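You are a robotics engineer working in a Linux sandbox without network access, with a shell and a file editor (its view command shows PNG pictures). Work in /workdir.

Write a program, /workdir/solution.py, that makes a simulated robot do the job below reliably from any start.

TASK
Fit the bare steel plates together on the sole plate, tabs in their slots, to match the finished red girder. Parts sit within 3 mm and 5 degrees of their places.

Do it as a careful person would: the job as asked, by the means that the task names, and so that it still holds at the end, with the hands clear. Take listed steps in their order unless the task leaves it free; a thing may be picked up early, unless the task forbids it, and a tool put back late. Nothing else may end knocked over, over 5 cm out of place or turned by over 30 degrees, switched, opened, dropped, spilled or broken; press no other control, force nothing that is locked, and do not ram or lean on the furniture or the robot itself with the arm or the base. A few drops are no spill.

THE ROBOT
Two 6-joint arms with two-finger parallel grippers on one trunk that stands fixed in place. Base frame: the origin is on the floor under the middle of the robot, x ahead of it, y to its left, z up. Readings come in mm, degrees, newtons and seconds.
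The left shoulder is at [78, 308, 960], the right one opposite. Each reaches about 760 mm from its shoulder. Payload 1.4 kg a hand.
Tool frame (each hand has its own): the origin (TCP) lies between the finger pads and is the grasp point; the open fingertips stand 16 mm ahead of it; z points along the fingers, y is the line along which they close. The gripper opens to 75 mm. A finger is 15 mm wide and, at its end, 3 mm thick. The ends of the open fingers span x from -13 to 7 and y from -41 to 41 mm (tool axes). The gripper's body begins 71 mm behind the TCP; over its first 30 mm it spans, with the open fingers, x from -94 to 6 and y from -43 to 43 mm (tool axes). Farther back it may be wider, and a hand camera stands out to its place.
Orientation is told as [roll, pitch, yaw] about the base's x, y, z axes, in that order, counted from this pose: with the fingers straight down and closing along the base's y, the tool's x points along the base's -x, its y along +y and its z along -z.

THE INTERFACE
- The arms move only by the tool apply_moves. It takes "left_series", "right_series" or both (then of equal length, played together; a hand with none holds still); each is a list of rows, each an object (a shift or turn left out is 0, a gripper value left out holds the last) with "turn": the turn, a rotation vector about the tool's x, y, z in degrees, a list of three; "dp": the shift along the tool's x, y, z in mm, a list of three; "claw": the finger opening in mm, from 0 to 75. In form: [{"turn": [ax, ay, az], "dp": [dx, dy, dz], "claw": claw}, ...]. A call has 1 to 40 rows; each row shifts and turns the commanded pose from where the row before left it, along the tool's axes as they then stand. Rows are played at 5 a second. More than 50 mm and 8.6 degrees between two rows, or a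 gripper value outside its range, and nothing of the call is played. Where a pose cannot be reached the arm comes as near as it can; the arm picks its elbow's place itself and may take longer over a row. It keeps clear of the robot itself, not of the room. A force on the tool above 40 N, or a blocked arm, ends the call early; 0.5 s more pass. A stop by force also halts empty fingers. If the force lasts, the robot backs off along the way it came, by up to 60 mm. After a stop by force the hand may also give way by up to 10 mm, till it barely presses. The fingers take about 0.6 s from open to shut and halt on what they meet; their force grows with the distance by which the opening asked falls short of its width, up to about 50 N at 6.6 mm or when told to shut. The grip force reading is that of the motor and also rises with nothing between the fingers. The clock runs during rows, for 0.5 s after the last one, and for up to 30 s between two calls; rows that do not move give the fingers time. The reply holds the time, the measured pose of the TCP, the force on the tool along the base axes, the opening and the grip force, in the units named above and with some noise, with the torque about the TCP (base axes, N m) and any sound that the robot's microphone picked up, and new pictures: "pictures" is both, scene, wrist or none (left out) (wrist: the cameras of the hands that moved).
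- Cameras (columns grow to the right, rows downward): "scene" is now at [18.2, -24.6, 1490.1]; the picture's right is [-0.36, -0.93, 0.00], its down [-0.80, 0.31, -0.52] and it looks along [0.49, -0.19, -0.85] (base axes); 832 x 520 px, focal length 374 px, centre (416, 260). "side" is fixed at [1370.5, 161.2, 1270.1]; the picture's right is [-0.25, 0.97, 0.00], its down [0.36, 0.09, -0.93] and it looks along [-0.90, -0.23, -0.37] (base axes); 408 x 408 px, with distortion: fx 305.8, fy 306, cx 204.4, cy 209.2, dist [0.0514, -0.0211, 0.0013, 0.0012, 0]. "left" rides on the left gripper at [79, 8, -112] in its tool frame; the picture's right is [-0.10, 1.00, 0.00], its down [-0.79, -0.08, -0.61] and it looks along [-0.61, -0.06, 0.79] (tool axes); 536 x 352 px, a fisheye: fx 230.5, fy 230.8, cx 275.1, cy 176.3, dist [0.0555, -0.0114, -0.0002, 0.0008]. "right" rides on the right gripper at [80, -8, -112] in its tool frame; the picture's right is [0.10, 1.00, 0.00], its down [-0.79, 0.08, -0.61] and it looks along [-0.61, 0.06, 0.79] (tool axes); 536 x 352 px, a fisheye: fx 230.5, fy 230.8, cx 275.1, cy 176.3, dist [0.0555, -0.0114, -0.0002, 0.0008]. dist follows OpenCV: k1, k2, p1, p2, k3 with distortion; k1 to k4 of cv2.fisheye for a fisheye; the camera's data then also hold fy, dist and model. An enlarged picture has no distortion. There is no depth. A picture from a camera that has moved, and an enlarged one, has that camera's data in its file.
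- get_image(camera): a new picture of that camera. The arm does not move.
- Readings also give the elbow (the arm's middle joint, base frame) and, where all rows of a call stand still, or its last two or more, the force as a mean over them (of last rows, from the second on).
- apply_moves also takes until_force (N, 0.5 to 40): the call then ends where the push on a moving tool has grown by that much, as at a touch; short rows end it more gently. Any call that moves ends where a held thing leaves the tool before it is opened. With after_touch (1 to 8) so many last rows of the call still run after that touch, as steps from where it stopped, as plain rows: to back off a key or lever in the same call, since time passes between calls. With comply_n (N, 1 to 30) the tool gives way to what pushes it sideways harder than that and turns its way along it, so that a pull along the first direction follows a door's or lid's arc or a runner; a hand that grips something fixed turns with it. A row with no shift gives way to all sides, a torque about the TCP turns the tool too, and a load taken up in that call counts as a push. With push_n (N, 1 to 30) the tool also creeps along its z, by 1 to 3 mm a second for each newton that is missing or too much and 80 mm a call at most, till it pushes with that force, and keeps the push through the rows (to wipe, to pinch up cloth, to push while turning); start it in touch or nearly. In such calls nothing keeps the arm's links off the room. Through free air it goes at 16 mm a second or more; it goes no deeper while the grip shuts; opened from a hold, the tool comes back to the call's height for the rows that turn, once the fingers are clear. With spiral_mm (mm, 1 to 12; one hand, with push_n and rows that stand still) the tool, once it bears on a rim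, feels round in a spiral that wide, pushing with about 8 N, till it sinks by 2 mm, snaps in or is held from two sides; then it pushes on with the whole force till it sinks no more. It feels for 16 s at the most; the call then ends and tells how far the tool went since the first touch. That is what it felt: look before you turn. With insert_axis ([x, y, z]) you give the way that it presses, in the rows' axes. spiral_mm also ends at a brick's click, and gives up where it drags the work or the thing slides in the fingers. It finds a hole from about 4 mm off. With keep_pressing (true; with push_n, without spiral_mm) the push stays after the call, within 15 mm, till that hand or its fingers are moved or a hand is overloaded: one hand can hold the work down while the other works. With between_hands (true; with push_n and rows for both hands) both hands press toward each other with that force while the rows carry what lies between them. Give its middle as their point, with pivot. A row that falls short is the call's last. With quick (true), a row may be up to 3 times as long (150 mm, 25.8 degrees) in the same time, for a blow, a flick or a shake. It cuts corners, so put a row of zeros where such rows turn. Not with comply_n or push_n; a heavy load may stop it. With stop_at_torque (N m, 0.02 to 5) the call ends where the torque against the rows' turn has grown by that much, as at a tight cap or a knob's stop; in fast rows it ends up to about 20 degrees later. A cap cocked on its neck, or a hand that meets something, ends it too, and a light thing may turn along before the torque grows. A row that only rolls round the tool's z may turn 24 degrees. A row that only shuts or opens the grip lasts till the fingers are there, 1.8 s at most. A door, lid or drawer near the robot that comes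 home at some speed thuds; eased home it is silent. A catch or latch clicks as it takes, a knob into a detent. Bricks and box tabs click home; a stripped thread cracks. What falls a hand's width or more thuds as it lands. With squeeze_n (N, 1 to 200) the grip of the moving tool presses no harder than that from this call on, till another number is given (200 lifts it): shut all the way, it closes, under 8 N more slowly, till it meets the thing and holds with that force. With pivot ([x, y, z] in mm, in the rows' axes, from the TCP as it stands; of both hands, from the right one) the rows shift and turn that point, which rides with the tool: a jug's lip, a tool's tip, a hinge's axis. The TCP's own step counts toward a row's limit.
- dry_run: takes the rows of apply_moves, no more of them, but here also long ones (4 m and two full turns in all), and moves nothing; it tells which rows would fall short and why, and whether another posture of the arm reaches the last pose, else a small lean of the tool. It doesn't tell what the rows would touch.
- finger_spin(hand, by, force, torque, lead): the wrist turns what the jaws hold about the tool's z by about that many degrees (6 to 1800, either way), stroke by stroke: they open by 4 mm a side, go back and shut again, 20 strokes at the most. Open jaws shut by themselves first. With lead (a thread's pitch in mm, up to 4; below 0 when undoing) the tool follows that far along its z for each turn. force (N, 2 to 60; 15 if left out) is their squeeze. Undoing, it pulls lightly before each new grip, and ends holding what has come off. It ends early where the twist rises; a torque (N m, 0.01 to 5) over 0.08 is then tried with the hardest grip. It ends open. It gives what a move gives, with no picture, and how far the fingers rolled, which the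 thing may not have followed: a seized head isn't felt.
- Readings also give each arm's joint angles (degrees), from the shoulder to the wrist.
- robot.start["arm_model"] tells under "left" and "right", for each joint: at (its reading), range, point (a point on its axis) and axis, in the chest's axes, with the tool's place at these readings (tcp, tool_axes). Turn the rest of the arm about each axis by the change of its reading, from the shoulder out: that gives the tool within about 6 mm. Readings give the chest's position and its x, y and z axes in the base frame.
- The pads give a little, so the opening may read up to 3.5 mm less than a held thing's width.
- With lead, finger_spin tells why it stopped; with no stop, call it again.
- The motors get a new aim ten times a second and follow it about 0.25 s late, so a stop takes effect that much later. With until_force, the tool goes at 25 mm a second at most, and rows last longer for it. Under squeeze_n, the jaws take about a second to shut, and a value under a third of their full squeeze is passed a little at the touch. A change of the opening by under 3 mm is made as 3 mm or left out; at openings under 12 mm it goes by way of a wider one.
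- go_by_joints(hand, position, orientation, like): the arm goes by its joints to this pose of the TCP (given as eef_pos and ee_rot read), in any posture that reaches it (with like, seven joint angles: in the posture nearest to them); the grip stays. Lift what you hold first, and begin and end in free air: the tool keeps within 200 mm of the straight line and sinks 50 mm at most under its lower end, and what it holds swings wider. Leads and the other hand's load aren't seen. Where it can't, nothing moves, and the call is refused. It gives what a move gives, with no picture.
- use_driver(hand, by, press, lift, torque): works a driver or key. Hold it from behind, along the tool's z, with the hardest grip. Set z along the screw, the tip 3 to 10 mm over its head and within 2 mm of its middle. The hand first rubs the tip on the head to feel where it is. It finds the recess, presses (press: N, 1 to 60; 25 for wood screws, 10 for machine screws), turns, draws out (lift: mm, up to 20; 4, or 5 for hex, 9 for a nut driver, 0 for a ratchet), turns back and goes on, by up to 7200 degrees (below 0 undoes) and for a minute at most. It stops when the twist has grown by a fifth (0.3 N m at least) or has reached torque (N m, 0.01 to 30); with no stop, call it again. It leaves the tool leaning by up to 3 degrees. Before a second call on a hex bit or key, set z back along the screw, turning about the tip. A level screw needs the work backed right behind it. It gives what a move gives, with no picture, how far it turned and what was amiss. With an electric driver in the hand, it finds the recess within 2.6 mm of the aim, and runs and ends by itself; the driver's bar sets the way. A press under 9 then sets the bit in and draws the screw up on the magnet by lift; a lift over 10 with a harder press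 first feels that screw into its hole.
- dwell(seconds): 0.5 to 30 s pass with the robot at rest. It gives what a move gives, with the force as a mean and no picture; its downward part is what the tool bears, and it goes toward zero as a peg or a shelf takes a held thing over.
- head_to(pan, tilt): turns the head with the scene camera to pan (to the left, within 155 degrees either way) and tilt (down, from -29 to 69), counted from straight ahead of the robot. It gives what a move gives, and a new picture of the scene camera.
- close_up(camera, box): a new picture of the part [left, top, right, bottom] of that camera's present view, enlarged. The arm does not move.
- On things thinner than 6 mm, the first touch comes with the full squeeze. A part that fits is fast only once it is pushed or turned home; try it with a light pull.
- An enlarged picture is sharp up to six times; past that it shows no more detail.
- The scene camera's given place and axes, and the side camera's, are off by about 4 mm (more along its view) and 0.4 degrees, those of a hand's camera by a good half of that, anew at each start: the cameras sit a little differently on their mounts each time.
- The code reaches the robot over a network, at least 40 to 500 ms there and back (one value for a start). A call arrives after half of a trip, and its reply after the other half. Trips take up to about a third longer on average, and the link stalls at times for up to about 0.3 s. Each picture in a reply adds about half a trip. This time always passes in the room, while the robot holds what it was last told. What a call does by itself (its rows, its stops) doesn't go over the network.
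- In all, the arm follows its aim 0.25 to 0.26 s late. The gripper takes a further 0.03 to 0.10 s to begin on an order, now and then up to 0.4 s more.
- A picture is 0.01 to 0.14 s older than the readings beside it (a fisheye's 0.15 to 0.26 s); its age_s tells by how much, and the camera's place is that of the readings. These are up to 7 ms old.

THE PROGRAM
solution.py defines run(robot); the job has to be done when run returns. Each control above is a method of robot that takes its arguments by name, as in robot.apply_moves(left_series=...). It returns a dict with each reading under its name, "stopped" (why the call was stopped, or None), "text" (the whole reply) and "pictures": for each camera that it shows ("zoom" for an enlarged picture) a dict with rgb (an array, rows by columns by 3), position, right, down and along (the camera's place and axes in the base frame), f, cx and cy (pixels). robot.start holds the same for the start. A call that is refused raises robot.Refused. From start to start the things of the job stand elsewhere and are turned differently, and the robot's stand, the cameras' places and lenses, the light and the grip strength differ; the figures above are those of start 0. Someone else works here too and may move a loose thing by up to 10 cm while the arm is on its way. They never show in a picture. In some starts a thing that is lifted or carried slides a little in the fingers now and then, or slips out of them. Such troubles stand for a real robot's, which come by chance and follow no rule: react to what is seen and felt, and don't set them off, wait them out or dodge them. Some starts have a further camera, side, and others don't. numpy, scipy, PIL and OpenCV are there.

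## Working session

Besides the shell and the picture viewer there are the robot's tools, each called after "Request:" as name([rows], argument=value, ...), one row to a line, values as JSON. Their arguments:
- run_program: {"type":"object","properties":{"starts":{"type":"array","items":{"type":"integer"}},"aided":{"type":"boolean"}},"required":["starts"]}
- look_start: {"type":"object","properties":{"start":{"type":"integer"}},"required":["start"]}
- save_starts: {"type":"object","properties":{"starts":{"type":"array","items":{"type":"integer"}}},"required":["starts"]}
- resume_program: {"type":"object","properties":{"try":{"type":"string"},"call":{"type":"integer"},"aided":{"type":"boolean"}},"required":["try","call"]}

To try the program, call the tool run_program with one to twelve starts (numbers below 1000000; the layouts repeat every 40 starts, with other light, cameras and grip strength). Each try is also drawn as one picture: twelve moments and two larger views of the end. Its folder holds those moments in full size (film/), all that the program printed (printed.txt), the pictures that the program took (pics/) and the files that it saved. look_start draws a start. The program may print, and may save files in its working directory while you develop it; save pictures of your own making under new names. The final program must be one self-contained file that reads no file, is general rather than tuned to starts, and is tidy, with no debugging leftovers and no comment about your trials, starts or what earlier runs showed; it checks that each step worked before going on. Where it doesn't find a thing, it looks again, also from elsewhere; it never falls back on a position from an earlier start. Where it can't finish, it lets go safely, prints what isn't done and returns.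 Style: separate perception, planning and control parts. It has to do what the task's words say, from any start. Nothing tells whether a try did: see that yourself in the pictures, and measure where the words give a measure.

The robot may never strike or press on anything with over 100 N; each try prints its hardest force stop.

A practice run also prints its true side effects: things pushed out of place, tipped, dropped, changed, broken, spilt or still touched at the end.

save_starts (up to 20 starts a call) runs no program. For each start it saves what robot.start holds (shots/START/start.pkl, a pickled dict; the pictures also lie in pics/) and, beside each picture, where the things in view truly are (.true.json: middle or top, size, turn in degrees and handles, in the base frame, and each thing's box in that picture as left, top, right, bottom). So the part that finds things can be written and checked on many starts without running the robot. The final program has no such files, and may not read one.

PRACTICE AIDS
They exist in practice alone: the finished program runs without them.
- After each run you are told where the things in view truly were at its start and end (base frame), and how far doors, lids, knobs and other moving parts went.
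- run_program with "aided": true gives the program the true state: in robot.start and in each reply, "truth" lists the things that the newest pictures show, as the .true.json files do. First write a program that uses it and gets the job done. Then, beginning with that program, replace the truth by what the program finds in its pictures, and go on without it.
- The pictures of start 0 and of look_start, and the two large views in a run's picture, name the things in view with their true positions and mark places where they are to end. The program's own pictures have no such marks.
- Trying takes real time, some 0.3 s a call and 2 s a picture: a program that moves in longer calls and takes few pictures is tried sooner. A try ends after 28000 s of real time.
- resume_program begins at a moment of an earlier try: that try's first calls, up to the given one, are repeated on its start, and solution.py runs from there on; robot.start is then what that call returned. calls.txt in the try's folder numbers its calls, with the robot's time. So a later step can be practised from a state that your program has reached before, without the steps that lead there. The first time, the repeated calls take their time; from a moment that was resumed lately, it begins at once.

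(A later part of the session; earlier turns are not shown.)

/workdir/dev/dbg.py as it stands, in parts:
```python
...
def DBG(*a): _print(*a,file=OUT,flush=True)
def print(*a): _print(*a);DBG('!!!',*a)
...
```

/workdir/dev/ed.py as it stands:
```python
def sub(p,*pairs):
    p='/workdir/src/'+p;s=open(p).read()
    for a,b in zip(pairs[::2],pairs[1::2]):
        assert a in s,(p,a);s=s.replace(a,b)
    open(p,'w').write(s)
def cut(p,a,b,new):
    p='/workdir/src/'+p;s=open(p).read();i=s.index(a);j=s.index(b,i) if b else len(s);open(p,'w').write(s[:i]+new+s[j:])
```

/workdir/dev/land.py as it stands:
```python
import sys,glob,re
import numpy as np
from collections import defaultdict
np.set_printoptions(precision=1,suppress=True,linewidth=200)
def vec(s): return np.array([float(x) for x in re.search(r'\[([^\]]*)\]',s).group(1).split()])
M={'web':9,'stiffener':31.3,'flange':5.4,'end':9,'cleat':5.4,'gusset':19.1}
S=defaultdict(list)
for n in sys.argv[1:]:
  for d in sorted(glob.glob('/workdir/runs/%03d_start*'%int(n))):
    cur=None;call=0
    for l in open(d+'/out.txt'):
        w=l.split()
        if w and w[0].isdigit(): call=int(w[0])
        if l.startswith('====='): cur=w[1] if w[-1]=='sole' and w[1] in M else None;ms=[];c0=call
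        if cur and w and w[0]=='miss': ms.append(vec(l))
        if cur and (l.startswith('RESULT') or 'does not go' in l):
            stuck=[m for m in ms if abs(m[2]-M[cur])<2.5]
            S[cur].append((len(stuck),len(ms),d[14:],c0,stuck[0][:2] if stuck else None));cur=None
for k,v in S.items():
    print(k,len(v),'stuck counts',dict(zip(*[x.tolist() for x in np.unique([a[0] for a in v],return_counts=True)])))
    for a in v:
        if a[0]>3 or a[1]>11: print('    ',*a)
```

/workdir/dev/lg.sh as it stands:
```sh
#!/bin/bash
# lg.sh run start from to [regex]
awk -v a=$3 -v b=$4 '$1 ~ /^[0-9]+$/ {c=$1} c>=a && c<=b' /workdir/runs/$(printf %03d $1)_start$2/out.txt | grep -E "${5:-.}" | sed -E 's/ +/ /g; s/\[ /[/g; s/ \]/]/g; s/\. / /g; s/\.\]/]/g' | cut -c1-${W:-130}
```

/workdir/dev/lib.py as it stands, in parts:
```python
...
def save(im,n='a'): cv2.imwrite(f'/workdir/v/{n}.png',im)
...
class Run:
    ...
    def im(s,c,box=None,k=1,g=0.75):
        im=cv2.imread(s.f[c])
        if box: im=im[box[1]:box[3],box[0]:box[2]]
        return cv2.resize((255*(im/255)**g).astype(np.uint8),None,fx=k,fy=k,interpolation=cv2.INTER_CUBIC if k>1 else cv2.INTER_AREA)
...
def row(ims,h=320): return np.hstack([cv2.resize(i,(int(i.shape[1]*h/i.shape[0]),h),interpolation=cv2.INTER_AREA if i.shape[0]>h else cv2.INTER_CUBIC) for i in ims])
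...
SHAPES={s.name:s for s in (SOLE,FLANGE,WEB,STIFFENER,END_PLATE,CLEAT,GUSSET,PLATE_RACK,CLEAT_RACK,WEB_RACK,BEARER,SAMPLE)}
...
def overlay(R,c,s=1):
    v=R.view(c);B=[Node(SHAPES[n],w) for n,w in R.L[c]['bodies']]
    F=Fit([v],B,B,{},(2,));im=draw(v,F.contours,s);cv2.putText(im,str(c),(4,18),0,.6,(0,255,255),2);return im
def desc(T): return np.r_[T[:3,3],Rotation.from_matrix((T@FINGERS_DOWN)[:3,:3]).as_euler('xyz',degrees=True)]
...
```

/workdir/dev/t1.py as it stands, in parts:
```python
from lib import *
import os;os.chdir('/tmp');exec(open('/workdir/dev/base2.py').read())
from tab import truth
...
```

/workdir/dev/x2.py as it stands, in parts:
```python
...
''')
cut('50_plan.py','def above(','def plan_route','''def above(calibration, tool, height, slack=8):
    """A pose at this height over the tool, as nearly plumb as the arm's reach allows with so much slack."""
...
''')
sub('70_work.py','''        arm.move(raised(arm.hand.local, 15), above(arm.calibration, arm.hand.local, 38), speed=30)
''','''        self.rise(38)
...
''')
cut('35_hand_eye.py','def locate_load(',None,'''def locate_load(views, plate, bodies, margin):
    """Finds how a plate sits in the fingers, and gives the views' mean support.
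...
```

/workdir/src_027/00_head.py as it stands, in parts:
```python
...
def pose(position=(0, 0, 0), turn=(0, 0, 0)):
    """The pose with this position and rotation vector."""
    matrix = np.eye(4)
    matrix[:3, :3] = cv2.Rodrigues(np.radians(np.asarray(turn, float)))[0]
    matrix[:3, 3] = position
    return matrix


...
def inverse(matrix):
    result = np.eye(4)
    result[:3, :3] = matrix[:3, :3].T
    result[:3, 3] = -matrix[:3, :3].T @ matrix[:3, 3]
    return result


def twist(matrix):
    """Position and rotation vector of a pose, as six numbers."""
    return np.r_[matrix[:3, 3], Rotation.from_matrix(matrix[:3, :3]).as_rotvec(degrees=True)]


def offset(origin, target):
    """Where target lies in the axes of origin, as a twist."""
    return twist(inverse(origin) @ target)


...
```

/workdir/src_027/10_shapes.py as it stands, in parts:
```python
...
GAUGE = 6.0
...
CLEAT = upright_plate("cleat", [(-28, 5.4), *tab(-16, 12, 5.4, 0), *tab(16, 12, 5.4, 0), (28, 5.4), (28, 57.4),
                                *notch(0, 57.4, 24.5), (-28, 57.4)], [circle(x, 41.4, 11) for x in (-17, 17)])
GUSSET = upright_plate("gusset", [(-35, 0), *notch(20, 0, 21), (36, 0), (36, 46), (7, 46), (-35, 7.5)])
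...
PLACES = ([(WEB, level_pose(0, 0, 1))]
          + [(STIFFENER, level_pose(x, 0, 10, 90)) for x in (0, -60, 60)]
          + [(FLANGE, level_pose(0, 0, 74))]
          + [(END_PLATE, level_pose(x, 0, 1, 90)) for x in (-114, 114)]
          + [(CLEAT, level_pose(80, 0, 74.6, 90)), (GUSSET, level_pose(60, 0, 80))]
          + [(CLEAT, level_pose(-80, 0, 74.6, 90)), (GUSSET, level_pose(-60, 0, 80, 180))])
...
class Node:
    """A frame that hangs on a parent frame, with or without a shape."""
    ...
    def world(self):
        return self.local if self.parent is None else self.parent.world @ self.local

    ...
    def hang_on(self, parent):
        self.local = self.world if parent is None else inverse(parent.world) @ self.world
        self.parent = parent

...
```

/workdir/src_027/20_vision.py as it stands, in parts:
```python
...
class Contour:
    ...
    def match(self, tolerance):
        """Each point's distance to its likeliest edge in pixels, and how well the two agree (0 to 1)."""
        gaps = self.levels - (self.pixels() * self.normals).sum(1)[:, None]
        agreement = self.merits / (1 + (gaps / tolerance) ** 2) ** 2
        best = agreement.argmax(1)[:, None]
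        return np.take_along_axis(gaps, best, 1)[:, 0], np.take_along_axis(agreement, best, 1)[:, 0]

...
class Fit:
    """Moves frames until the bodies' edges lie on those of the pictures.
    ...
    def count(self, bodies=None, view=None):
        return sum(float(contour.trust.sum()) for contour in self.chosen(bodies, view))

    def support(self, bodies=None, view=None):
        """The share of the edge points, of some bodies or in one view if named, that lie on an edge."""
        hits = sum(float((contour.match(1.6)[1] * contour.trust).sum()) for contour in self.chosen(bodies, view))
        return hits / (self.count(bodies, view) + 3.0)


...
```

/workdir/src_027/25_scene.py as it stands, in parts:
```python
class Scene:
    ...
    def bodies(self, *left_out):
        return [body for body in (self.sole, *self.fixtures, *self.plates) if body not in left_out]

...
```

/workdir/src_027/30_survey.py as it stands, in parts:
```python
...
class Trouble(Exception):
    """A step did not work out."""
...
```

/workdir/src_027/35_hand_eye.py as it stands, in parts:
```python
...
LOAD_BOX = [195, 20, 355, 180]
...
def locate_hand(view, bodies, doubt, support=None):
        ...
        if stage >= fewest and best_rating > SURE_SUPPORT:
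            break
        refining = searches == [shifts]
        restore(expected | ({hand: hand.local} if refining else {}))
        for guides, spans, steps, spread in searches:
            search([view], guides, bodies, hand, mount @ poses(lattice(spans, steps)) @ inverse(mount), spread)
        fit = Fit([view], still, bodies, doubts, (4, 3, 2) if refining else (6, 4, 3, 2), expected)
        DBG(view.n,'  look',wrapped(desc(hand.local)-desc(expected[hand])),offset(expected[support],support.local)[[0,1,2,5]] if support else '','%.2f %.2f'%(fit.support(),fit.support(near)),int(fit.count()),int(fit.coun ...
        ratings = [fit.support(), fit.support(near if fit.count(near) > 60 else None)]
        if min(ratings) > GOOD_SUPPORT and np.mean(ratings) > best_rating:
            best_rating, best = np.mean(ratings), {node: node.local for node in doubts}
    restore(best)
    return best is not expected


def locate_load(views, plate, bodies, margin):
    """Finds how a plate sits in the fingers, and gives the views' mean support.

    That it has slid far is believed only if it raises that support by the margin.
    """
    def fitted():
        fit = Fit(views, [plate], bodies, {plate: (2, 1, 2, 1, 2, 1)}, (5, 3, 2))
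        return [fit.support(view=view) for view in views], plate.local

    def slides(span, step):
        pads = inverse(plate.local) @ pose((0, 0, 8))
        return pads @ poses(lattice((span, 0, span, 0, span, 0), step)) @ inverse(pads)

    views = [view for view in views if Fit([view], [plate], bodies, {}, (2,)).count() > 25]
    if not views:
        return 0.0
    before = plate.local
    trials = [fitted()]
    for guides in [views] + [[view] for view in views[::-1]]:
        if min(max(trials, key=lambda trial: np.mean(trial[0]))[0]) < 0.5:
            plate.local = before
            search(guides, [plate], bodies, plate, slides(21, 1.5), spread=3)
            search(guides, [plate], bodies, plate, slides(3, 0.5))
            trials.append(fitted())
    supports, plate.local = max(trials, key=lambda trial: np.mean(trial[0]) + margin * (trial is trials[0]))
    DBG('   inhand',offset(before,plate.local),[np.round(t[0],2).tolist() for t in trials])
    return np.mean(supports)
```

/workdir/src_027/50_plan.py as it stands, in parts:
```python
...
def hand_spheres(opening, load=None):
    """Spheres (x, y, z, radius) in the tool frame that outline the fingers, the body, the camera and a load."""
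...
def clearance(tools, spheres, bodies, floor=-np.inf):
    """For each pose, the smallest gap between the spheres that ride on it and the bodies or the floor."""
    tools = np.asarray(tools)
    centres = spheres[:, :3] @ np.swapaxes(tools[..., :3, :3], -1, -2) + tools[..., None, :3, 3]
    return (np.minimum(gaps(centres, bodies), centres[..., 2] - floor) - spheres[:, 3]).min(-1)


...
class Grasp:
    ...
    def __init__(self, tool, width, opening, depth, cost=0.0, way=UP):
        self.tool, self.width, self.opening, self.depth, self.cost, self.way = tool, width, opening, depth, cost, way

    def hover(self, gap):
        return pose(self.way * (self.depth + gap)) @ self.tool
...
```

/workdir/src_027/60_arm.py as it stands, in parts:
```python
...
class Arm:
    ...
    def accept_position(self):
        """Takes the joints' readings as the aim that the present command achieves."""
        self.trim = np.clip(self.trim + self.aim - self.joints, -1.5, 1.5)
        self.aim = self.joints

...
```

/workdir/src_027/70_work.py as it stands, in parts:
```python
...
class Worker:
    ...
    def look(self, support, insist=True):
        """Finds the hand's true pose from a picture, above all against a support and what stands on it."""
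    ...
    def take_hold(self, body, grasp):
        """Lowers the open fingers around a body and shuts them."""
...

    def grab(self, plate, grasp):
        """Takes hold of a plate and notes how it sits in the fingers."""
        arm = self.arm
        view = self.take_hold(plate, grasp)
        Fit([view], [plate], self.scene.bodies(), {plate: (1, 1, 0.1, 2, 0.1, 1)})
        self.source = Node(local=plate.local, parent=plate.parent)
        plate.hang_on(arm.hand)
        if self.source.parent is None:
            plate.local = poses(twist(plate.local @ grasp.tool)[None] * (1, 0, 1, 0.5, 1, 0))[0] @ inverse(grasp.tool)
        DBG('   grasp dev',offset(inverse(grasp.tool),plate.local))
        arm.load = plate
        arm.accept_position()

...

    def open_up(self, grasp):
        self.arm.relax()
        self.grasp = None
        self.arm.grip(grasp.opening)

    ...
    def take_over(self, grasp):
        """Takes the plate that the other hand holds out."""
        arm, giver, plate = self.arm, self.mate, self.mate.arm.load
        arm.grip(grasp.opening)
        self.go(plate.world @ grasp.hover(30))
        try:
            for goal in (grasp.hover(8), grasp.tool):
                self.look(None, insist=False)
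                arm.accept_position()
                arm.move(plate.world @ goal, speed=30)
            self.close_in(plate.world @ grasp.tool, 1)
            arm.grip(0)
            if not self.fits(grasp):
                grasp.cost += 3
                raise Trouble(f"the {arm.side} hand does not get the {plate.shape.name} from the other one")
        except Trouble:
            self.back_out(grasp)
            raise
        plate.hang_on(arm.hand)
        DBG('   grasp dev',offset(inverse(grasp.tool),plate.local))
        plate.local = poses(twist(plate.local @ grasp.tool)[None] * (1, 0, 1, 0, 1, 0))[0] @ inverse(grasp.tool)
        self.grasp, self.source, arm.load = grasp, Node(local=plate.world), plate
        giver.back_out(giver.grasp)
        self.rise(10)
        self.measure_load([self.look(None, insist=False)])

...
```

```bash
cd /workdir; python3 - <<'E'
import sys;sys.path.insert(0,'/workdir/dev')
from ed import *
sub('35_hand_eye.py','''def locate_load(views, plate, bodies, margin):
    """Finds how a plate sits in the fingers, and gives the views' mean support.

    That it has slid far is believed only if it raises that support by the margin.
    """
    def fitted():
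        fit = Fit(views, [plate], bodies, {plate: (2, 1, 2, 1, 2, 1)}, (5, 3, 2))
''','''def locate_load(views, plate, bodies, margin, by_faces):
    """Finds how a plate sits in the fingers, and gives the views' mean support.

    That it has slid far is believed only if it raises that support by the margin.
    If it is held by its faces, it stays parallel to the pads.
    """
    def fitted():
        skew = 1e-3 if by_faces else 1
        fit = Fit(views, [plate], bodies, {plate: (2, 1, 2, skew, 2, skew)}, (5, 3, 2))
''')
sub('50_plan.py','''        self.tool, self.width, self.opening, self.depth, self.cost, self.way = tool, width, opening, depth, cost, way
''','''        self.tool, self.width, self.opening, self.depth, self.cost, self.way = tool, width, opening, depth, cost, way
        self.by_faces = width == GAUGE
''')
cut('70_work.py','    def grab(self','    def open_up','''    def note_load(self, plate):
        """Lets a plate ride on the hand from now on, squared up as the shut fingers square it."""
        arm, tool = self.arm, self.grasp.tool
        plate.hang_on(arm.hand)
        DBG('   grasp dev',offset(inverse(tool),plate.local))
        leeway = twist(plate.local @ tool) * (1, 0, 1, not self.grasp.by_faces, 1, 0)
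        plate.local, arm.load = pose(leeway[:3], leeway[3:]) @ inverse(tool), plate

    def grab(self, plate, grasp):
        """Takes hold of a plate and notes how it sits in the fingers."""
        view = self.take_hold(plate, grasp)
        Fit([view], [plate], self.scene.bodies(), {plate: (1, 1, 0.1, 2, 0.1, 1)})
        self.source = Node(local=plate.local, parent=plate.parent)
        self.note_load(plate)
        self.arm.accept_position()

    def measure_load(self, views, margin=0.03):
        """Finds how the plate sits in the fingers, from an enlarged picture of the hand's camera and these views."""
        plate, views = self.arm.load, [views[0], self.view(LOAD_BOX), *views[1:]]
        if locate_load(views, plate, self.scene.bodies(), margin, self.grasp.by_faces) < 0.3:
            raise Trouble(f"the {plate.shape.name} is not clearly seen in the fingers")

''')
cut('70_work.py','''        plate.hang_on(arm.hand)
        DBG('   grasp dev',offset(inverse(grasp.tool),plate.local))''','        giver.back_out','''        self.grasp, self.source = grasp, Node(local=plate.world)
        self.note_load(plate)
''')
E
grep -nE '=====|!!!|RESULT|^ck' runs/027_start56/out.txt | sed -E 's/ +/ /g' | cut -c1-110 | sed -n '14,22p'; n=$(grep -E '^ck .* complete 5' runs/027_start56/out.txt | head -1 | cut -d' ' -f2); W=130 bash dev/lg.sh 27 56 $((n+8)) $((n+26)) | grep -v watch | head -60
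```

```text
345:ck 208 complete 5
346:===== flange plate right [-24. 0. 7.9 0. -30. 0. ] 58 sole
383:!!! Trouble: the right hand's camera does not show the sole plate where it was.
384:ck 223 take_stock
410:ck 232 complete 5
411:===== flange plate right [-23.4 -0.1 8.1 -0.1 -29.9 0.4] 58 sole
421:!!! Trouble: the right hand's camera does not show the sole plate where it was.
422:ck 234 take_stock
448:ck 243 complete 5
216 r [434.8 -50.3 772.9 0.1 -30.1 93.5] err [-0.1 1 0.1 0.1 -0.1 0.2] F [-1.5, -1.3, 1.0] w 57.7 
217 look [0 0.7 -0 0 -0 0.1] [0.3 0.4 0 -0.1] 0.65 0.69 688 325
 grasp dev [-1.1 -0.1 -0.3 0.1 0.2 -0.4]
218 r [433.2 -49.9 798.7 0.6 -30.2 93.4] err [-1.9 0.3 -1.9 0.4 -0 -0.1] F [0.6, 0.4, -5.8] w 57.7 
219 look [0.1 -0.8 -0.5 0.2 0.2 -0.2] [-0.4 -0.3 -0 0] 0.59 0.40 514 90
219 look [0.1 -0.8 -0.5 0.2 0.2 -0.2] [-0.4 -0.4 -0 0] 0.59 0.40 517 93
219 look [0.1 -0.8 -0.5 0.2 0.2 -0.2] [-0.4 -0.3 -0 0] 0.59 0.40 514 90
219 look [0.1 -0.8 -0.5 0.2 0.2 -0.2] [-0.4 -0.4 -0 0] 0.59 0.40 517 93
219 look [0.1 -0.8 -0.5 0.2 0.2 -0.2] [-0.4 -0.4 -0 0] 0.59 0.40 517 93
219 look [0.1 -0.8 -0.5 0.2 0.2 -0.2] [-0.4 -0.4 -0 0] 0.59 0.40 517 93
219 look [0.1 -0.8 -0.5 0.2 0.2 -0.2] [-0.4 -0.3 -0 0] 0.59 0.40 514 90
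219 look [0.1 -0.8 -0.5 0.2 0.2 -0.2] [-0.4 -0.4 -0 0] 0.59 0.40 517 93
 inhand [0.6 0 0 -0 -0.2 0] [[0.53, 0.56, 0.78]]
222 r [558.9 -90.2 864.2 -0.8 -30.2 70.8] err [2.4 1.4 5.9 -0.7 -0.3 0.4] F [1.4, -0.2, -4.4] w 57.7 
223 look [-0.8 -1.1 -1.2 -0.2 0.3 -0.1] [0 0 -0 -0] 0.55 0.35 966 69
223 look [-0.8 -1.1 -1.2 -0.2 0.3 -0.1] [0 0.1 -0 -0] 0.55 0.35 966 69
223 look [-0.8 -1.1 -1.2 -0.2 0.3 -0.1] [0 0.1 -0 -0] 0.55 0.35 966 69
223 look [-0.8 -1.1 -1.2 -0.2 0.3 -0.1] [0 0.1 -0 -0] 0.55 0.35 966 69
223 look [-0.8 -1.1 -1.2 -0.2 0.3 -0.1] [0 0 -0 -0] 0.55 0.35 966 69
223 look [-0.8 -1.1 -1.2 -0.2 0.3 -0.1] [0 0.1 -0 -0] 0.55 0.35 966 69
223 look [-0.8 -1.1 -1.2 -0.2 0.3 -0.1] [0 0.1 -0 -0] 0.55 0.35 966 69
223 look [-0.8 -1.1 -1.2 -0.2 0.3 -0.1] [0 0.1 -0 -0] 0.55 0.35 966 69
!!! Trouble: the right hand's camera does not show the sole plate where it was.
ck 223 take_stock
224 r [550.4 -94.6 902 -0.4 -30 70.6] err [-0.4 -1.2 -6.9 0.4 0.4 -0.3] F [-3.4, -0.5, -6.6] w 57.7 
225 r [215.8 -485 993.1 -5.4 -30.3 15.8] err [-0.7 -2.4 1.8 -0.7 -0.1 0.2] F [0.9, -1.2, -4.6] w 57.7 
 confirm sole [-0 -0 -0 -0 0 0] 0.79
 confirm end plate [0.4 0.6 -0.2 0 -0.2 -0.1] 0.71
 confirm end plate [0.6 0.9 -0.4 0 -0.1 -0.1] 0.73
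 confirm gusset [-0.1 0 -0.1 0.2 0.6 -0.2] 0.78
 confirm cleat [-0 0.1 -0.2 0.2 0.2 -0.1] 0.72
 confirm cleat [0.2 0 -0.2 0.1 0.1 -0] 0.73
 confirm gusset [-0.2 0.1 -0.1 0.2 0.7 -0.1] 0.77
231 look [0.9 1.1 -0.5 0.1 -0.9 -0.1] 0.60 0.60 352 352
231 look [0.8 1.2 -0.5 0.1 -0.9 -0.1] 0.61 0.61 352 352
231 look [0.8 1.2 -0.6 0.1 -0.9 -0.1] 0.61 0.61 352 352
231 look [0.8 1.2 -0.5 0.1 -0.9 -0.1] 0.61 0.61 352 352
231 look [0.9 1.1 -0.5 0.1 -0.9 -0.1] 0.60 0.60 352 352
231 look [0.8 1.2 -0.5 0.1 -0.9 -0.1] 0.61 0.61 352 352
 refit stiffener [0 0 0 0 0 0] 0.76 0.76 0.76
 sits stiffener [-0 0.4 9.9] 0.0 -90.0
 refit stiffener [0 0 0 0 0 0] 0.77 0.77 0.77
 sits stiffener [-59.6 0.4 9.9] 0.1 -89.6
 refit stiffener [0 0 0 0 0 0] 0.75 0.75 0.75
 sits stiffener [60.4 0.2 9.8] 0.2 -90.0
 refit web [0 0 0 0 0 0] 0.69 0.69 0.69
 sits web [-0.1 -0.3 1] 0.5 -0.0
ck 232 complete 5
===== flange plate right [-23.4 -0.1 8.1 -0.1 -29.9 0.4] 58 sole
233 r [557 -91.1 860.5 -0.2 -29.9 70.4] err [0.4 0.6 2.3 -0.1 -0 -0] F [-2.1, 0.2, -5.2] w 57.7 
234 look [-1.4 -1.5 -1.5 -0.1 0.2 -0.1] [0 0 -0 -0] 0.57 0.31 942 63
234 look [-1.4 -1.5 -1.5 -0.1 0.2 -0.1] [0 0 -0 -0] 0.57 0.31 943 64
234 look [-1.4 -1.5 -1.5 -0.1 0.2 -0.1] [0 0 -0 -0] 0.57 0.31 942 63
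234 look [-1.4 -1.5 -1.5 -0.1 0.2 -0.1] [0 -0 -0 -0] 0.57 0.31 942 63
234 look [-1.4 -1.5 -1.5 -0.1 0.2 -0.1] [0 0 -0 -0] 0.57 0.31 942 63
234 look [-1.4 -1.5 -1.5 -0.1 0.2 -0.1] [0 0 -0 -0] 0.57 0.31 943 64
234 look [-1.4 -1.5 -1.5 -0.1 0.2 -0.1] [0 0 -0 -0] 0.57 0.32 943 64
234 look [-1.4 -1.5 -1.5 -0.1 0.2 -0.1] [0 0 -0 -0] 0.57 0.31 943 64
!!! Trouble: the right hand's camera does not show the sole plate where it was.
ck 234 take_stock
```

```bash
cd /workdir/dev; python3 - <<'E'
from lib import *
R=Run(27,56)
save(row([R.im(223,None,1,0.7),overlay(R,223,2)],460))
E
grep -n 'GOOD_SUPPORT =\|SURE_SUPPORT =' ../src/*.py; for n in 17 19 23 27; do for d in ../runs/0${n}_start*; do awk '/^=====/{f=($2=="flange")} f&&/ look /{l=$0} f&&/ miss /{n=split(l,a," ");printf "%s/%s/%s ",a[n-3],a[n-2],a[n]} END{print ""}' $d/out.txt | cut -c1-70; done; done | paste - - 
```

```text
../src/20_vision.py:6:GOOD_SUPPORT = 0.38
../src/20_vision.py:7:SURE_SUPPORT = 0.56
0.72/0.67/62 0.74/0.76/133 0.75/0.76/133 	0.70/0.63/65 0.69/0.70/111 0.69/0.69/112 
0.67/0.57/47 0.70/0.66/45 0.70/0.73/42 0.66/0.55/90 0.67/0.57/89 	0.57/0.68/63 0.83/0.77/104 0.79/0.71/137 
0.65/0.62/61 0.67/0.57/102 0.67/0.57/102 	0.42/0.51/51 0.73/0.73/91 0.72/0.72/95 
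0.73/0.65/82 0.70/0.65/144 0.70/0.67/129 	0.75/0.67/60 0.74/0.67/109 0.75/0.65/109 
0.69/0.63/93 0.69/0.65/91 0.70/0.66/88 	
0.84/0.74/66 0.84/0.80/132 0.84/0.79/133 	0.84/0.76/65 0.83/0.74/137 0.84/0.77/139 
0.76/0.55/100 0.73/0.66/74 0.72/0.71/115 0.72/0.68/151 	0.69/0.66/53 0.71/0.66/108 0.70/0.66/87 0.71/0.67/102 
0.79/0.69/9 0.76/0.59/63 0.78/0.74/145 0.77/0.74/145 	0.78/0.47/14 0.80/0.81/76 0.77/0.77/97 0.77/0.77/96 
0.79/0.65/51 0.74/0.58/73 0.75/0.67/116 0.76/0.68/115 	0.70/0.34/17 0.66/0.47/96 0.69/0.60/36 0.70/0.68/104 0.68/0.68/105 
0.75/0.56/16 0.72/0.69/65 0.74/0.75/100 0.74/0.72/103 0.73/0.72/130 	0.79/0.54/57 0.73/0.73/79 0.73/0.77/79 0.73/0.74/78 
0.79/0.80/39 0.74/0.70/69 0.72/0.71/126 0.73/0.74/125 	0.75/0.67/44 0.83/0.80/64 0.85/0.81/127 0.85/0.81/127 
0.72/0.60/83 0.74/0.67/111 0.74/0.68/111 	0.40/0.69/64 0.70/0.64/129 0.69/0.64/124 
0.64/0.49/39 0.64/0.64/41 0.64/0.50/82 0.65/0.50/56 	0.74/0.66/92 0.74/0.71/110 0.74/0.72/109 
0.76/0.71/64 0.79/0.76/140 0.80/0.76/140 	0.69/0.70/71 0.70/0.72/134 0.69/0.73/128 
0.71/0.60/63 0.71/0.72/104 0.72/0.72/103 	0.72/0.59/72 0.74/0.72/101 0.75/0.72/101 
0.70/0.68/68 0.70/0.71/105 0.69/0.70/105 	0.77/0.76/70 0.80/0.76/142 0.79/0.75/139 
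0.72/0.69/91 0.77/0.74/104 0.76/0.73/103 	0.68/0.58/82 0.70/0.67/122 0.70/0.66/128 
0.78/0.65/32 0.78/0.75/91 0.78/0.75/92 	0.76/0.65/63 0.77/0.74/130 0.77/0.73/130 
0.71/0.48/19 0.72/0.70/97 0.70/0.68/96 	0.74/0.72/73 0.75/0.75/115 0.75/0.75/113 
0.72/0.61/40 0.73/0.73/92 0.73/0.74/93 	0.55/0.38/63 0.60/0.48/89 
0.85/0.80/66 0.84/0.78/101 0.85/0.80/102 	0.70/0.44/62 0.71/0.59/91 0.71/0.56/88 
```

View /workdir/v/a.png

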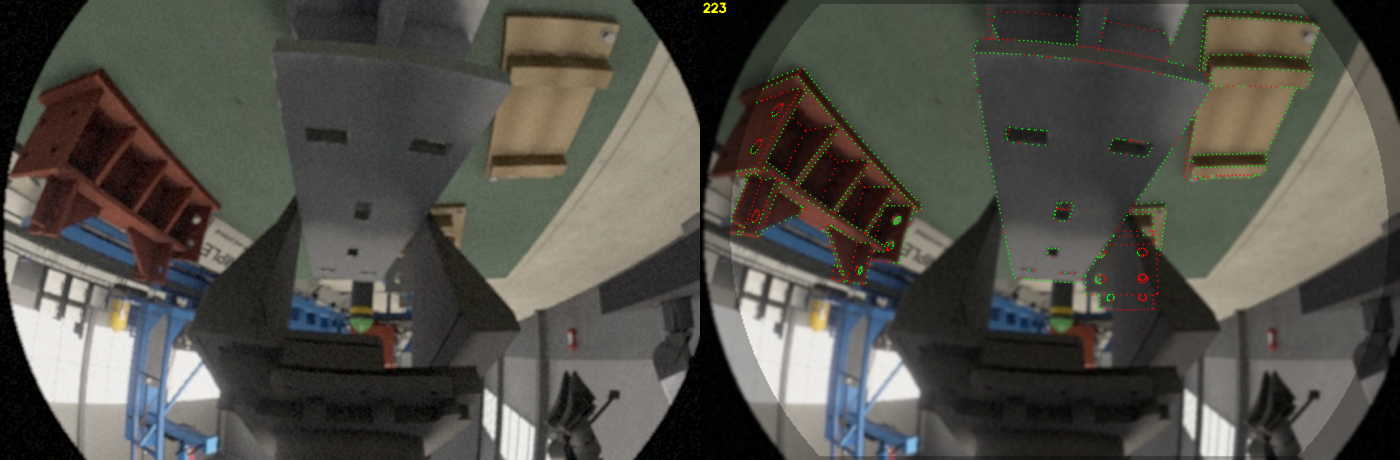

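```bash
cd /workdir/dev; cat > lowlook.py <<'E'
import re,glob,sys
v=[]
for n in sys.argv[1:]:
  for f in sorted(glob.glob(f'/workdir/runs/{int(n):03d}_start*/out.txt')):
    best={};cur=''
    for l in open(f):
        if l.startswith('====='): cur=l.split()[1]
        m=re.match(r'(\d+) +look.* (\d\.\d\d) (\d\.\d\d) (\d+) (\d+)$',l)
        if m:
            a,b,c,d=map(float,m.groups()[1:]);r=min(a,(b*d+80*a)/(d+80))
            if r>best.get(m[1],(0,))[0]: best[m[1]]=(round(r,2),a,b,int(c),int(d),f[14:26],m[1],cur)
    v+=sorted(best.values())[:2]
for x in sorted(v)[:22]: print(*x)
E
python3 lowlook.py 17 19 23 27
```

```text
0.4 0.54 0.26 402 85 027_start56/ 279 flange
0.45 0.55 0.36 954 80 027_start56/ 260 flange
0.46 0.48 0.46 1168 890 019_start25/ 277 stiffener
0.47 0.49 0.47 1154 880 019_start25/ 279 stiffener
0.49 0.51 0.49 1350 1008 017_start15/ 197 stiffener
0.5 0.5 0.5 594 594 017_start18/ 194 stiffener
0.5 0.52 0.5 1303 978 017_start15/ 193 stiffener
0.5 0.53 0.5 1594 1219 019_start41/ 133 stiffener
0.5 0.54 0.5 1594 1219 019_start41/ 136 stiffener
0.51 0.52 0.51 1158 970 019_start26/ 65 stiffener
0.51 0.53 0.51 1438 1113 017_start22/ 146 stiffener
0.51 0.58 0.5 1558 743 023_start32/ 442 gusset
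0.51 0.63 0.47 827 250 027_start58/ 383 gusset
0.52 0.52 0.52 493 493 017_start18/ 70 web
0.52 0.53 0.52 1257 746 023_start35/ 308 gusset
0.52 0.54 0.52 1219 928 019_start22/ 90 stiffener
0.52 0.55 0.52 1350 961 017_start22/ 144 stiffener
0.52 0.55 0.52 1447 1069 023_start33/ 96 stiffener
0.52 0.55 0.52 1480 1005 019_start26/ 105 stiffener
0.52 0.59 0.51 1568 749 023_start32/ 446 gusset
0.52 0.62 0.51 1668 756 027_start55/ 443 gusset
0.53 0.54 0.53 1185 1058 023_start35/ 61 stiffener
```

```bash
cd /workdir; python3 - <<'E'
import sys;sys.path.insert(0,'/workdir/dev')
from ed import *
sub('35_hand_eye.py','''        ratings = [fit.support(), fit.support(near if fit.count(near) > 60 else None)]
''','''        say = fit.count(near) / (fit.count(near) + 90)  # a support that is mostly hidden has little say
        ratings = [fit.support(), say * fit.support(near) + (1 - say) * fit.support()]
''')
E
grep -E '=====|!!!|RESULT|^ck' runs/027_start57/out.txt | sed -E 's/ +/ /g' | cut -c1-100 | sed -n '20,70p'; python3 dev/land.py 27 | tail -20
```

```text
ck 261 complete 6
===== end plate right [-51.3 0. 63.3 0. -40. 0. ] 6.0 sole
RESULT end plate [ 0. -0.8 -0.1 -0.7 0.1 -0.2]
ck 291 complete 7
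===== end plate left [41. 0. 67. 0. 0. 0.] 6.0 sole
RESULT end plate [-0.2 0.7 -0.1 0.3 0.3 0.3]
ck 327 complete 8
===== cleat right [-18.5 0. 38. 0. -20. 0. ] 6.0 sole
RESULT cleat [-0.6 0.6 0.1 0.8 0.4 0.3]
ck 359 complete 9
===== gusset right [-10.5 0. 38. 0. -20. 0. ] 6.0 sole
!!! Trouble: stopped in row 8 (right hand): the held thing left the tool; the commanded pose is now 
ck 369 take_stock
ck 380 complete 9
===== gusset right [-10.5 0. 38. 0. -20. 0. ] 6.0 sole
!!! Trouble: the gusset does not go into its slots.
ck 513 take_stock
ck 521 complete 9
===== gusset right [ -8.2 0.6 34.7 -0.8 -21.8 0.2] 6.0 sole
!!! Trouble: the gusset does not go into its slots.
ck 642 take_stock
ck 650 complete 9
===== gusset right [-10.4 0.5 40.1 -1.3 -23.5 -0.3] 6.0 sole
RESULT gusset [ 0.1 0.9 0.1 0.3 0.2 -0.3]
ck 697 complete 10
===== cleat right [-18.5 0. 48.4 0. -20. 0. ] 6.0 sole
RESULT cleat [-0.1 -0.7 0.3 -0.9 0.2 -0.6]
!!! Trouble: the cleat slid in the fingers.
ck 727 take_stock
ck 736 complete 10
===== cleat right [-18.5 0. 48.4 0. -20. 0. ] 6.0 sole
RESULT cleat [-0. -0.2 0. -0.1 0.1 -0.1]
ck 766 complete 11
===== gusset right [ -9. 0. 37.9 0. -30. 0. ] 6.0 sole
RESULT gusset [0.1 0.4 0.2 0.9 0.3 0.6]
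ck 808 leave
!!! The girder is complete.
web 10 stuck counts {0: 7, 1: 3}
stiffener 30 stuck counts {0: 30}
flange 9 stuck counts {0: 9}
end 21 stuck counts {0: 13, 1: 3, 25: 3, 26: 1, 27: 1}
     26 30 027_start48 232 [2.2 0. ]
     25 30 027_start48 341 [1.8 0.5]
     27 30 027_start48 437 [ 2.4 -0.6]
     25 30 027_start48 533 [ 2.5 -0. ]
     25 30 027_start48 629 [2.5 1.2]
cleat 17 stuck counts {0: 14, 1: 3}
gusset 18 stuck counts {0: 8, 1: 6, 2: 3, 3: 1}
     1 12 027_start37 484 [11.4 -0.3]
     3 45 027_start57 380 [0.2 0.4]
     2 46 027_start57 521 [0.7 0.9]
     0 15 027_start57 650 None
```

```bash
cd /workdir; W=130 bash dev/lg.sh 27 57 392 450 '^[0-9]+ r |miss|inhand' | sed -E 's/ w [0-9.]+ $//; s/^([0-9]+) r \[[^]]*\]/\1/'; cd dev; python3 - <<'E'
from lib import *
R=Run(27,57)
cs=[c for c in R.f if 425<c<460 and 'zoom' in R.f[c]];print(cs)
save(row([overlay(R,c,2) for c in cs[:2]],520))
E
```

```text
 inhand [-0.2 -0.3 0.9 -0.6 -0.6 -0.4] [[0.65, 0.75]]
394 err [-0.1 1.3 0.1 0.2 -0 0.2] F [1.3, 0.1, -1.3]
 miss [0.3 17.7 79.5 -1.5 0.2 0.1]
 inhand [-1.5 -0.4 0.7 -0.2 -0 -0.3] [[0.6, 0.63]]
398 err [-0.8 0.3 1.3 -0.1 -0 0] F [-2.0, -0.5, -2.4]
400 err [-0.7 0.7 -0.7 -0 -0.1 0.1] F [-1.3, -1.1, -1.8]
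 miss [0.4 0 36.3 -0.1 -0 0]
402 err [-0.5 -0 -2.3 0.1 0.1 -0.1] F [-0.6, -0.3, -1.8]
 miss [0.2 0.4 21.4 0.1 0 0]
404 err [-0.8 -0 -0.1 0.1 0 0.1] F [-1.5, 0.2, -2.4]
 miss [0.4 0.8 24.9 0.2 -0 0.1]
406 err [-1 0 -3.3 0.2 0.2 0.1] F [-1.8, -0.5, -1.7]
 miss [-0.3 0.9 8.9 0.1 0.2 0.1]
408 err [-1.1 -0 5.4 -0.5 0 0.3] F [0.8, -0.1, 4.2]
 miss [-0.3 0.9 6.1 -0.5 0.1 0]
410 err [-0.8 -0.1 5.2 -0.2 -0.5 -0] F [-0.1, -0.7, 5.0]
 miss [0.1 0.6 5.5 -0.3 -0.7 -0.2]
412 err [-0.9 0 5.2 0 -0.7 -0.4] F [0.6, -1.4, 5.1]
 miss [0.2 0.6 5.4 -0.1 -0.7 -0.5]
414 err [-0.5 -0.1 5.1 -0.1 -0.9 -0.4] F [0.8, -1.9, 7.5]
 miss [0.3 0.3 5.2 -0.2 -1 -0.6]
416 err [0.3 -0.7 1.1 -0.1 -0.2 -0.1] F [-1.6, -0.5, -1.5]
417 err [-1.4 1.1 -2.3 0.5 0 0.3] F [-0.3, 0.2, -2.2]
 miss [0.7 1.3 54.2 -1.4 0.1 0.3]
 inhand [-1.4 0.1 0.3 0.4 1.2 0.3] [[0.65, 0.56]]
422 err [0.6 -1 1.3 -0.4 0 -0.1] F [0.1, -0.8, -1.4]
424 err [0.7 -0.3 0.6 -0 -0 -0.2] F [-1.6, -0.2, -0.8]
 miss [-0.9 -0.6 37.5 -0 -0.1 -0.2]
426 err [-0.6 -0.3 -2.7 0.4 0 -0.2] F [-1.6, -0.8, -0.8]
 miss [-0.8 0.9 21.3 0.3 0.2 -0.3]
428 err [-0.8 0.4 -1.9 0.2 -0.1 -0] F [0.0, -0.9, -2.1]
 miss [0.5 0.6 22.6 0.2 0 0.1]
430 err [0.4 -0.7 -1.3 0.1 0.1 -0.1] F [0.1, 1.3, -0.4]
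 miss [-0.4 0.3 11.2 0.1 0.2 0]
432 err [-0.3 -0.5 4.8 -0.3 -0.1 0] F [3.7, 1.4, 4.7]
 miss [-1.1 0.3 5.1 -0.3 -0.2 -0.1]
434 err [0.3 -1.5 4.7 -0 -0.2 -0.4] F [-0.9, -1.8, 3.3]
 miss [-1.2 0.3 5.1 -0.1 -0.2 -0.5]
436 err [0.1 -1.1 4.7 -0.2 -0.5 -0.3] F [0.8, -0.4, 5.6]
 miss [-1.2 0.8 4.8 -0.2 -0.6 -0.5]
438 err [-0.2 -1.7 4.3 0.2 -0.9 -0.5] F [2.1, -1.1, 6.2]
 miss [-1.3 1.3 4.5 0.1 -0.9 -0.5]
440 err [0.4 -0.8 0.6 -0.1 -0.2 -0.1] F [0.2, 0.5, -1.4]
441 err [-0.6 0.8 0.4 0 -0.1 0.4] F [-1.3, 0.1, -1.0]
 miss [0.7 0.2 57.1 -1.8 0 0.3]
 inhand [-1 0.1 0.2 0.3 1.7 0] [[0.68, 0.57]]
446 err [-0.3 -1.8 -0 0 0.3 -0.4] F [-0.7, -1.4, -0.3]
 miss [-0.9 0.9 36.9 0 0.2 -0.2]
448 err [0.7 -1.4 -1.6 0.1 0.3 -0.3] F [-0.2, 0.7, -0.6]
 miss [-0.8 0.4 22.5 0.1 0.3 -0.2]
450 err [0.3 -1.3 -1 0.1 0.1 -0.4] F [1.1, -0.1, -1.7]
[443, 444]
```

View /workdir/v/a.png

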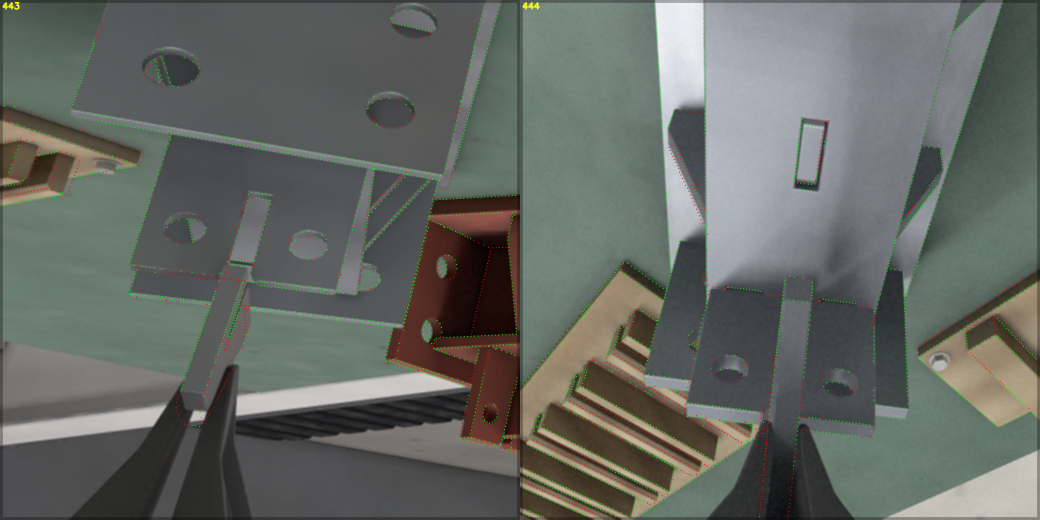

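```bash
cd /workdir; W=130 bash dev/lg.sh 27 57 369 393 'confirm gusset|hunt|seen|grasp dev|^[0-9]+ r ' ; cd dev; python3 - <<'E'
from lib import *
R=Run(27,57)
for c in (409,415,433,439,457,690,692):
    while c not in R.f: c+=1
    e=R.L[c];hand=e['world']@inverse(e['cam']);B=[Node(SHAPES[n],w) for n,w in e['bodies']]
    g=min([b for b in B if b.shape is GUSSET],key=lambda b:np.linalg.norm(b.world[:3,3]-hand[:3,3]))
    cl=min([b for b in B if b.shape is CLEAT],key=lambda b:np.linalg.norm(b.world[:3,3]-hand[:3,3]))
    print(c,desc(inverse(g.world)@hand),clearance(hand,hand_spheres(6),[b for b in B if b is not g]).round(1),desc(inverse(B[0].world@PLACES[8][1])@hand))
save(row([R.im(409,(190,60,370,260),3),R.im(691,(190,60,370,260),3) if 691 in R.f else R.im(692,(190,60,370,260),3),overlay(R,393,2)],480))
E
```

```text
369 r [345.8 -307.5 817.1 -0.3 -20.6 0.2] err [3.2 0.2 2.5 -0.1 -0.9 0.1] F [2.5, 0.4, 0.0] w 0.0 stopped in row 8 (right hand): t
370 r [345.7 -308.1 817 -0.2 -20.5 0.1] err [-0.1 -0.2 -0.1 0.1 0.1 -0] F [-0.2, 1.0, -0.5] w 0.0 
371 r [346.2 -308.1 817 -0.3 -20.7 0.1] err [0.5 0 0 -0.1 -0.2 -0] F [0.1, -0.6, -0.3] w 0.0 
372 r [346.2 -308.2 817 -0.3 -20.7 0.1] err [0.5 -0.1 0 -0.1 -0.2 -0] F [-0.6, -1.1, 0.7] w 13.0 
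373 r [345.7 -308.3 850.7 -0.2 -20.5 0.1] err [-0.6 0.1 -1.3 0.1 0.2 -0] F [-0.3, -0.3, -0.3] w 13.0 
374 r [229.5 -460 983.6 0.3 -29.8 11.8] err [-0.8 -0.6 -0.7 0.2 0.3 -0.3] F [-0.6, 0.5, -0.2] w 13.0 
 confirm gusset [-0.5 -0.1 -0.2 -0 0.2 -0.1] 0.80
 confirm gusset [-10.8 0.9 -0 -0.9 0.5 0.5] 0.79
381 r [229.7 -460.3 984.7 0.3 -30 11.8] err [-0.6 -0.9 0.4 0.2 0.1 -0.3] F [0.1, -0.8, -0.2] w 18.0 
382 r [332.2 -306.9 841 0.5 -19.1 1.1] err [0.1 0.8 -0.4 0.4 0.2 0.3] F [-0.5, -0.5, 0.2] w 18.0 
 seen 0.6388307522212201
384 r [331.4 -307 818 0.1 -19.3 0.8] err [-0.7 0.7 0.6 -0.2 -0.1 -0] F [0.2, -0.4, 1.5] w 18.0 
386 r [330.9 -306.5 786.5 0.1 -19.2 0.9] err [-0.6 0.2 0.1 -0.2 0 -0.2] F [1.2, -0.6, 0.6] w 18.0 
388 r [331.2 -307.2 785.8 0.1 -18.9 0.8] err [-0.7 -0.2 -0.7 -0.2 0.4 -0.2] F [0.3, -0.5, 0.9] w 5.4 
 grasp dev [0.8 0.4 0.8 0.9 -0.4 0.4]
390 r [331.6 -307.3 813.8 0 -19.3 0.9] err [0.7 -0.6 0.1 -0.1 -0.5 0] F [-0.8, -0.4, -2.4] w 5.4 
409 [ -8.92   0.4   35.85  -0.2  -18.93   0.34] 4.6 [ -9.09   1.66  41.93  -0.76 -18.78   0.54]
415 [ -8.92   0.4   35.85  -0.2  -18.93   0.34] 4.7 [ -9.29   0.93  40.84  -0.37 -19.96  -0.21]
433 [ -8.32   0.57  35.35  -0.58 -20.16   0.13] 4.8 [ -9.54   1.04  40.42  -0.88 -20.39   0.1 ]
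439 [ -8.32   0.57  35.35  -0.58 -20.16   0.13] 5.3 [-10.16   1.89  39.75  -0.42 -21.1   -0.45]
457 [ -8.35   0.69  34.87  -0.95 -21.9    0.22] 5.8 [-10.62   2.77  39.66  -0.89 -21.5   -0.5 ]
690 [-13.39   0.52  43.6   -0.8  -27.16  -0.34] 11.4 [-13.54   1.59  44.07  -0.99 -27.49  -0.22]
692 [-12.7    0.34  42.71  -0.61 -27.33  -0.11] 11.4 [-13.54   1.59  44.07  -0.99 -27.49  -0.22]
```

View /workdir/v/a.png

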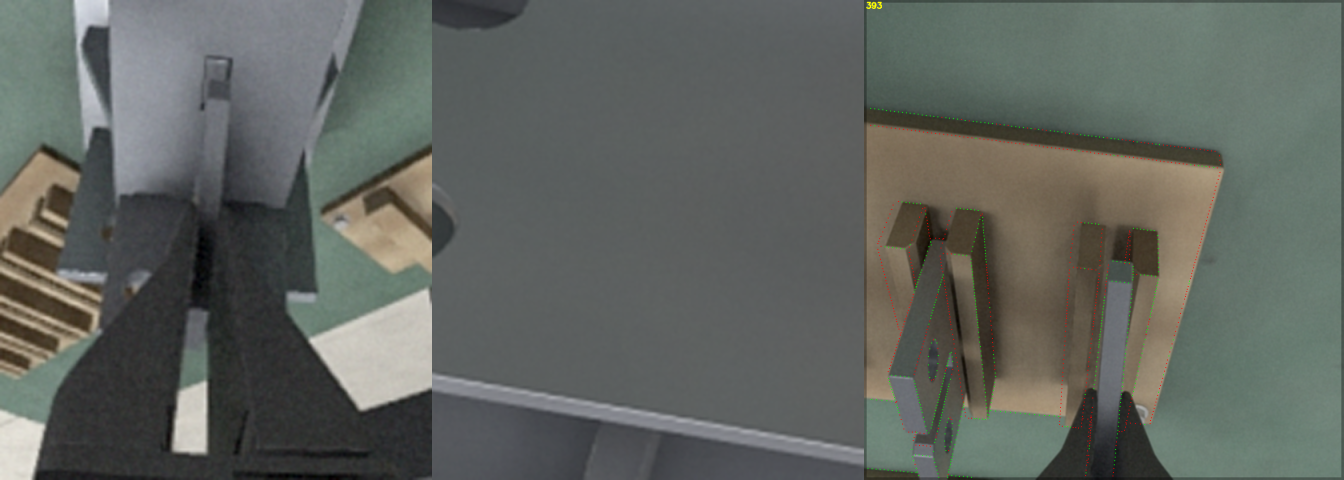

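```bash
cd /workdir; W=130 bash dev/lg.sh 27 57 392 700 'inhand' | tr -d '\n' | sed 's/inhand//g' | cut -c1-1200; cd dev; python3 - <<'E'
from lib import *
R=Run(27,57)
cs=[c for c in R.f if 392<c<696 and 'zoom' in R.f[c] and R.im(c).shape[0]==536 and np.linalg.norm(R.L[c]['hand'][:3,3]-(220,470,985))>100];print(cs)
cs=[cs[0],cs[1],cs[2],cs[5],cs[-2],cs[-1]]
ims=[R.im(c,(220,240,330,500),2,0.65) for c in cs]
for i,c in zip(ims,cs): cv2.putText(i,str(c),(4,18),0,.6,(0,255,255),2)
save(row(ims,520))
E
```

```text
  [-0.2 -0.3 0.9 -0.6 -0.6 -0.4] [[0.65, 0.75]]  [-1.5 -0.4 0.7 -0.2 -0 -0.3] [[0.6, 0.63]]  [-1.4 0.1 0.3 0.4 1.2 0.3] [[0.65, 0.56]]  [-1 0.1 0.2 0.3 1.7 0] [[0.68, 0.57]]  [-0.1 -0.1 0.2 -0.3 -0.1 -0.1] [[0.59, 0.56]]  [0 0.1 -0 0.1 0 0.1] [[0.63, 0.55]]  [-0 -0.2 -0.5 -0.4 -0.4 -0] [[0.61, 0.55]]  [0.1 0.6 -1.9 1 0.1 0.8] [[0.65, 0.53]]  [0.5 -0.1 -0.8 -0.2 0.5 -0.2] [[0.62, 0.57]]  [-0.7 -0.4 -1 -0.5 0.5 -0.5] [[0.6, 0.58]]  [1.1 0.6 -1.5 0.7 0.9 0.6] [[0.6, 0.63, 0.61]]  [-0.3 -0.4 -0.3 -0.6 1 -0.7] [[0.66, 0.68, 0.65]]  [0.6 0.1 -3.9 0.1 2.7 0.5] [[0.69, 0.63, 0.72]]  [-0.8 -0 0.9 -0.2 0.2 -0.3] [[0.68, 0.52]]
[393, 397, 420, 444, 466, 491, 521, 525, 548, 573, 595, 617, 650, 654, 677, 692]
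```

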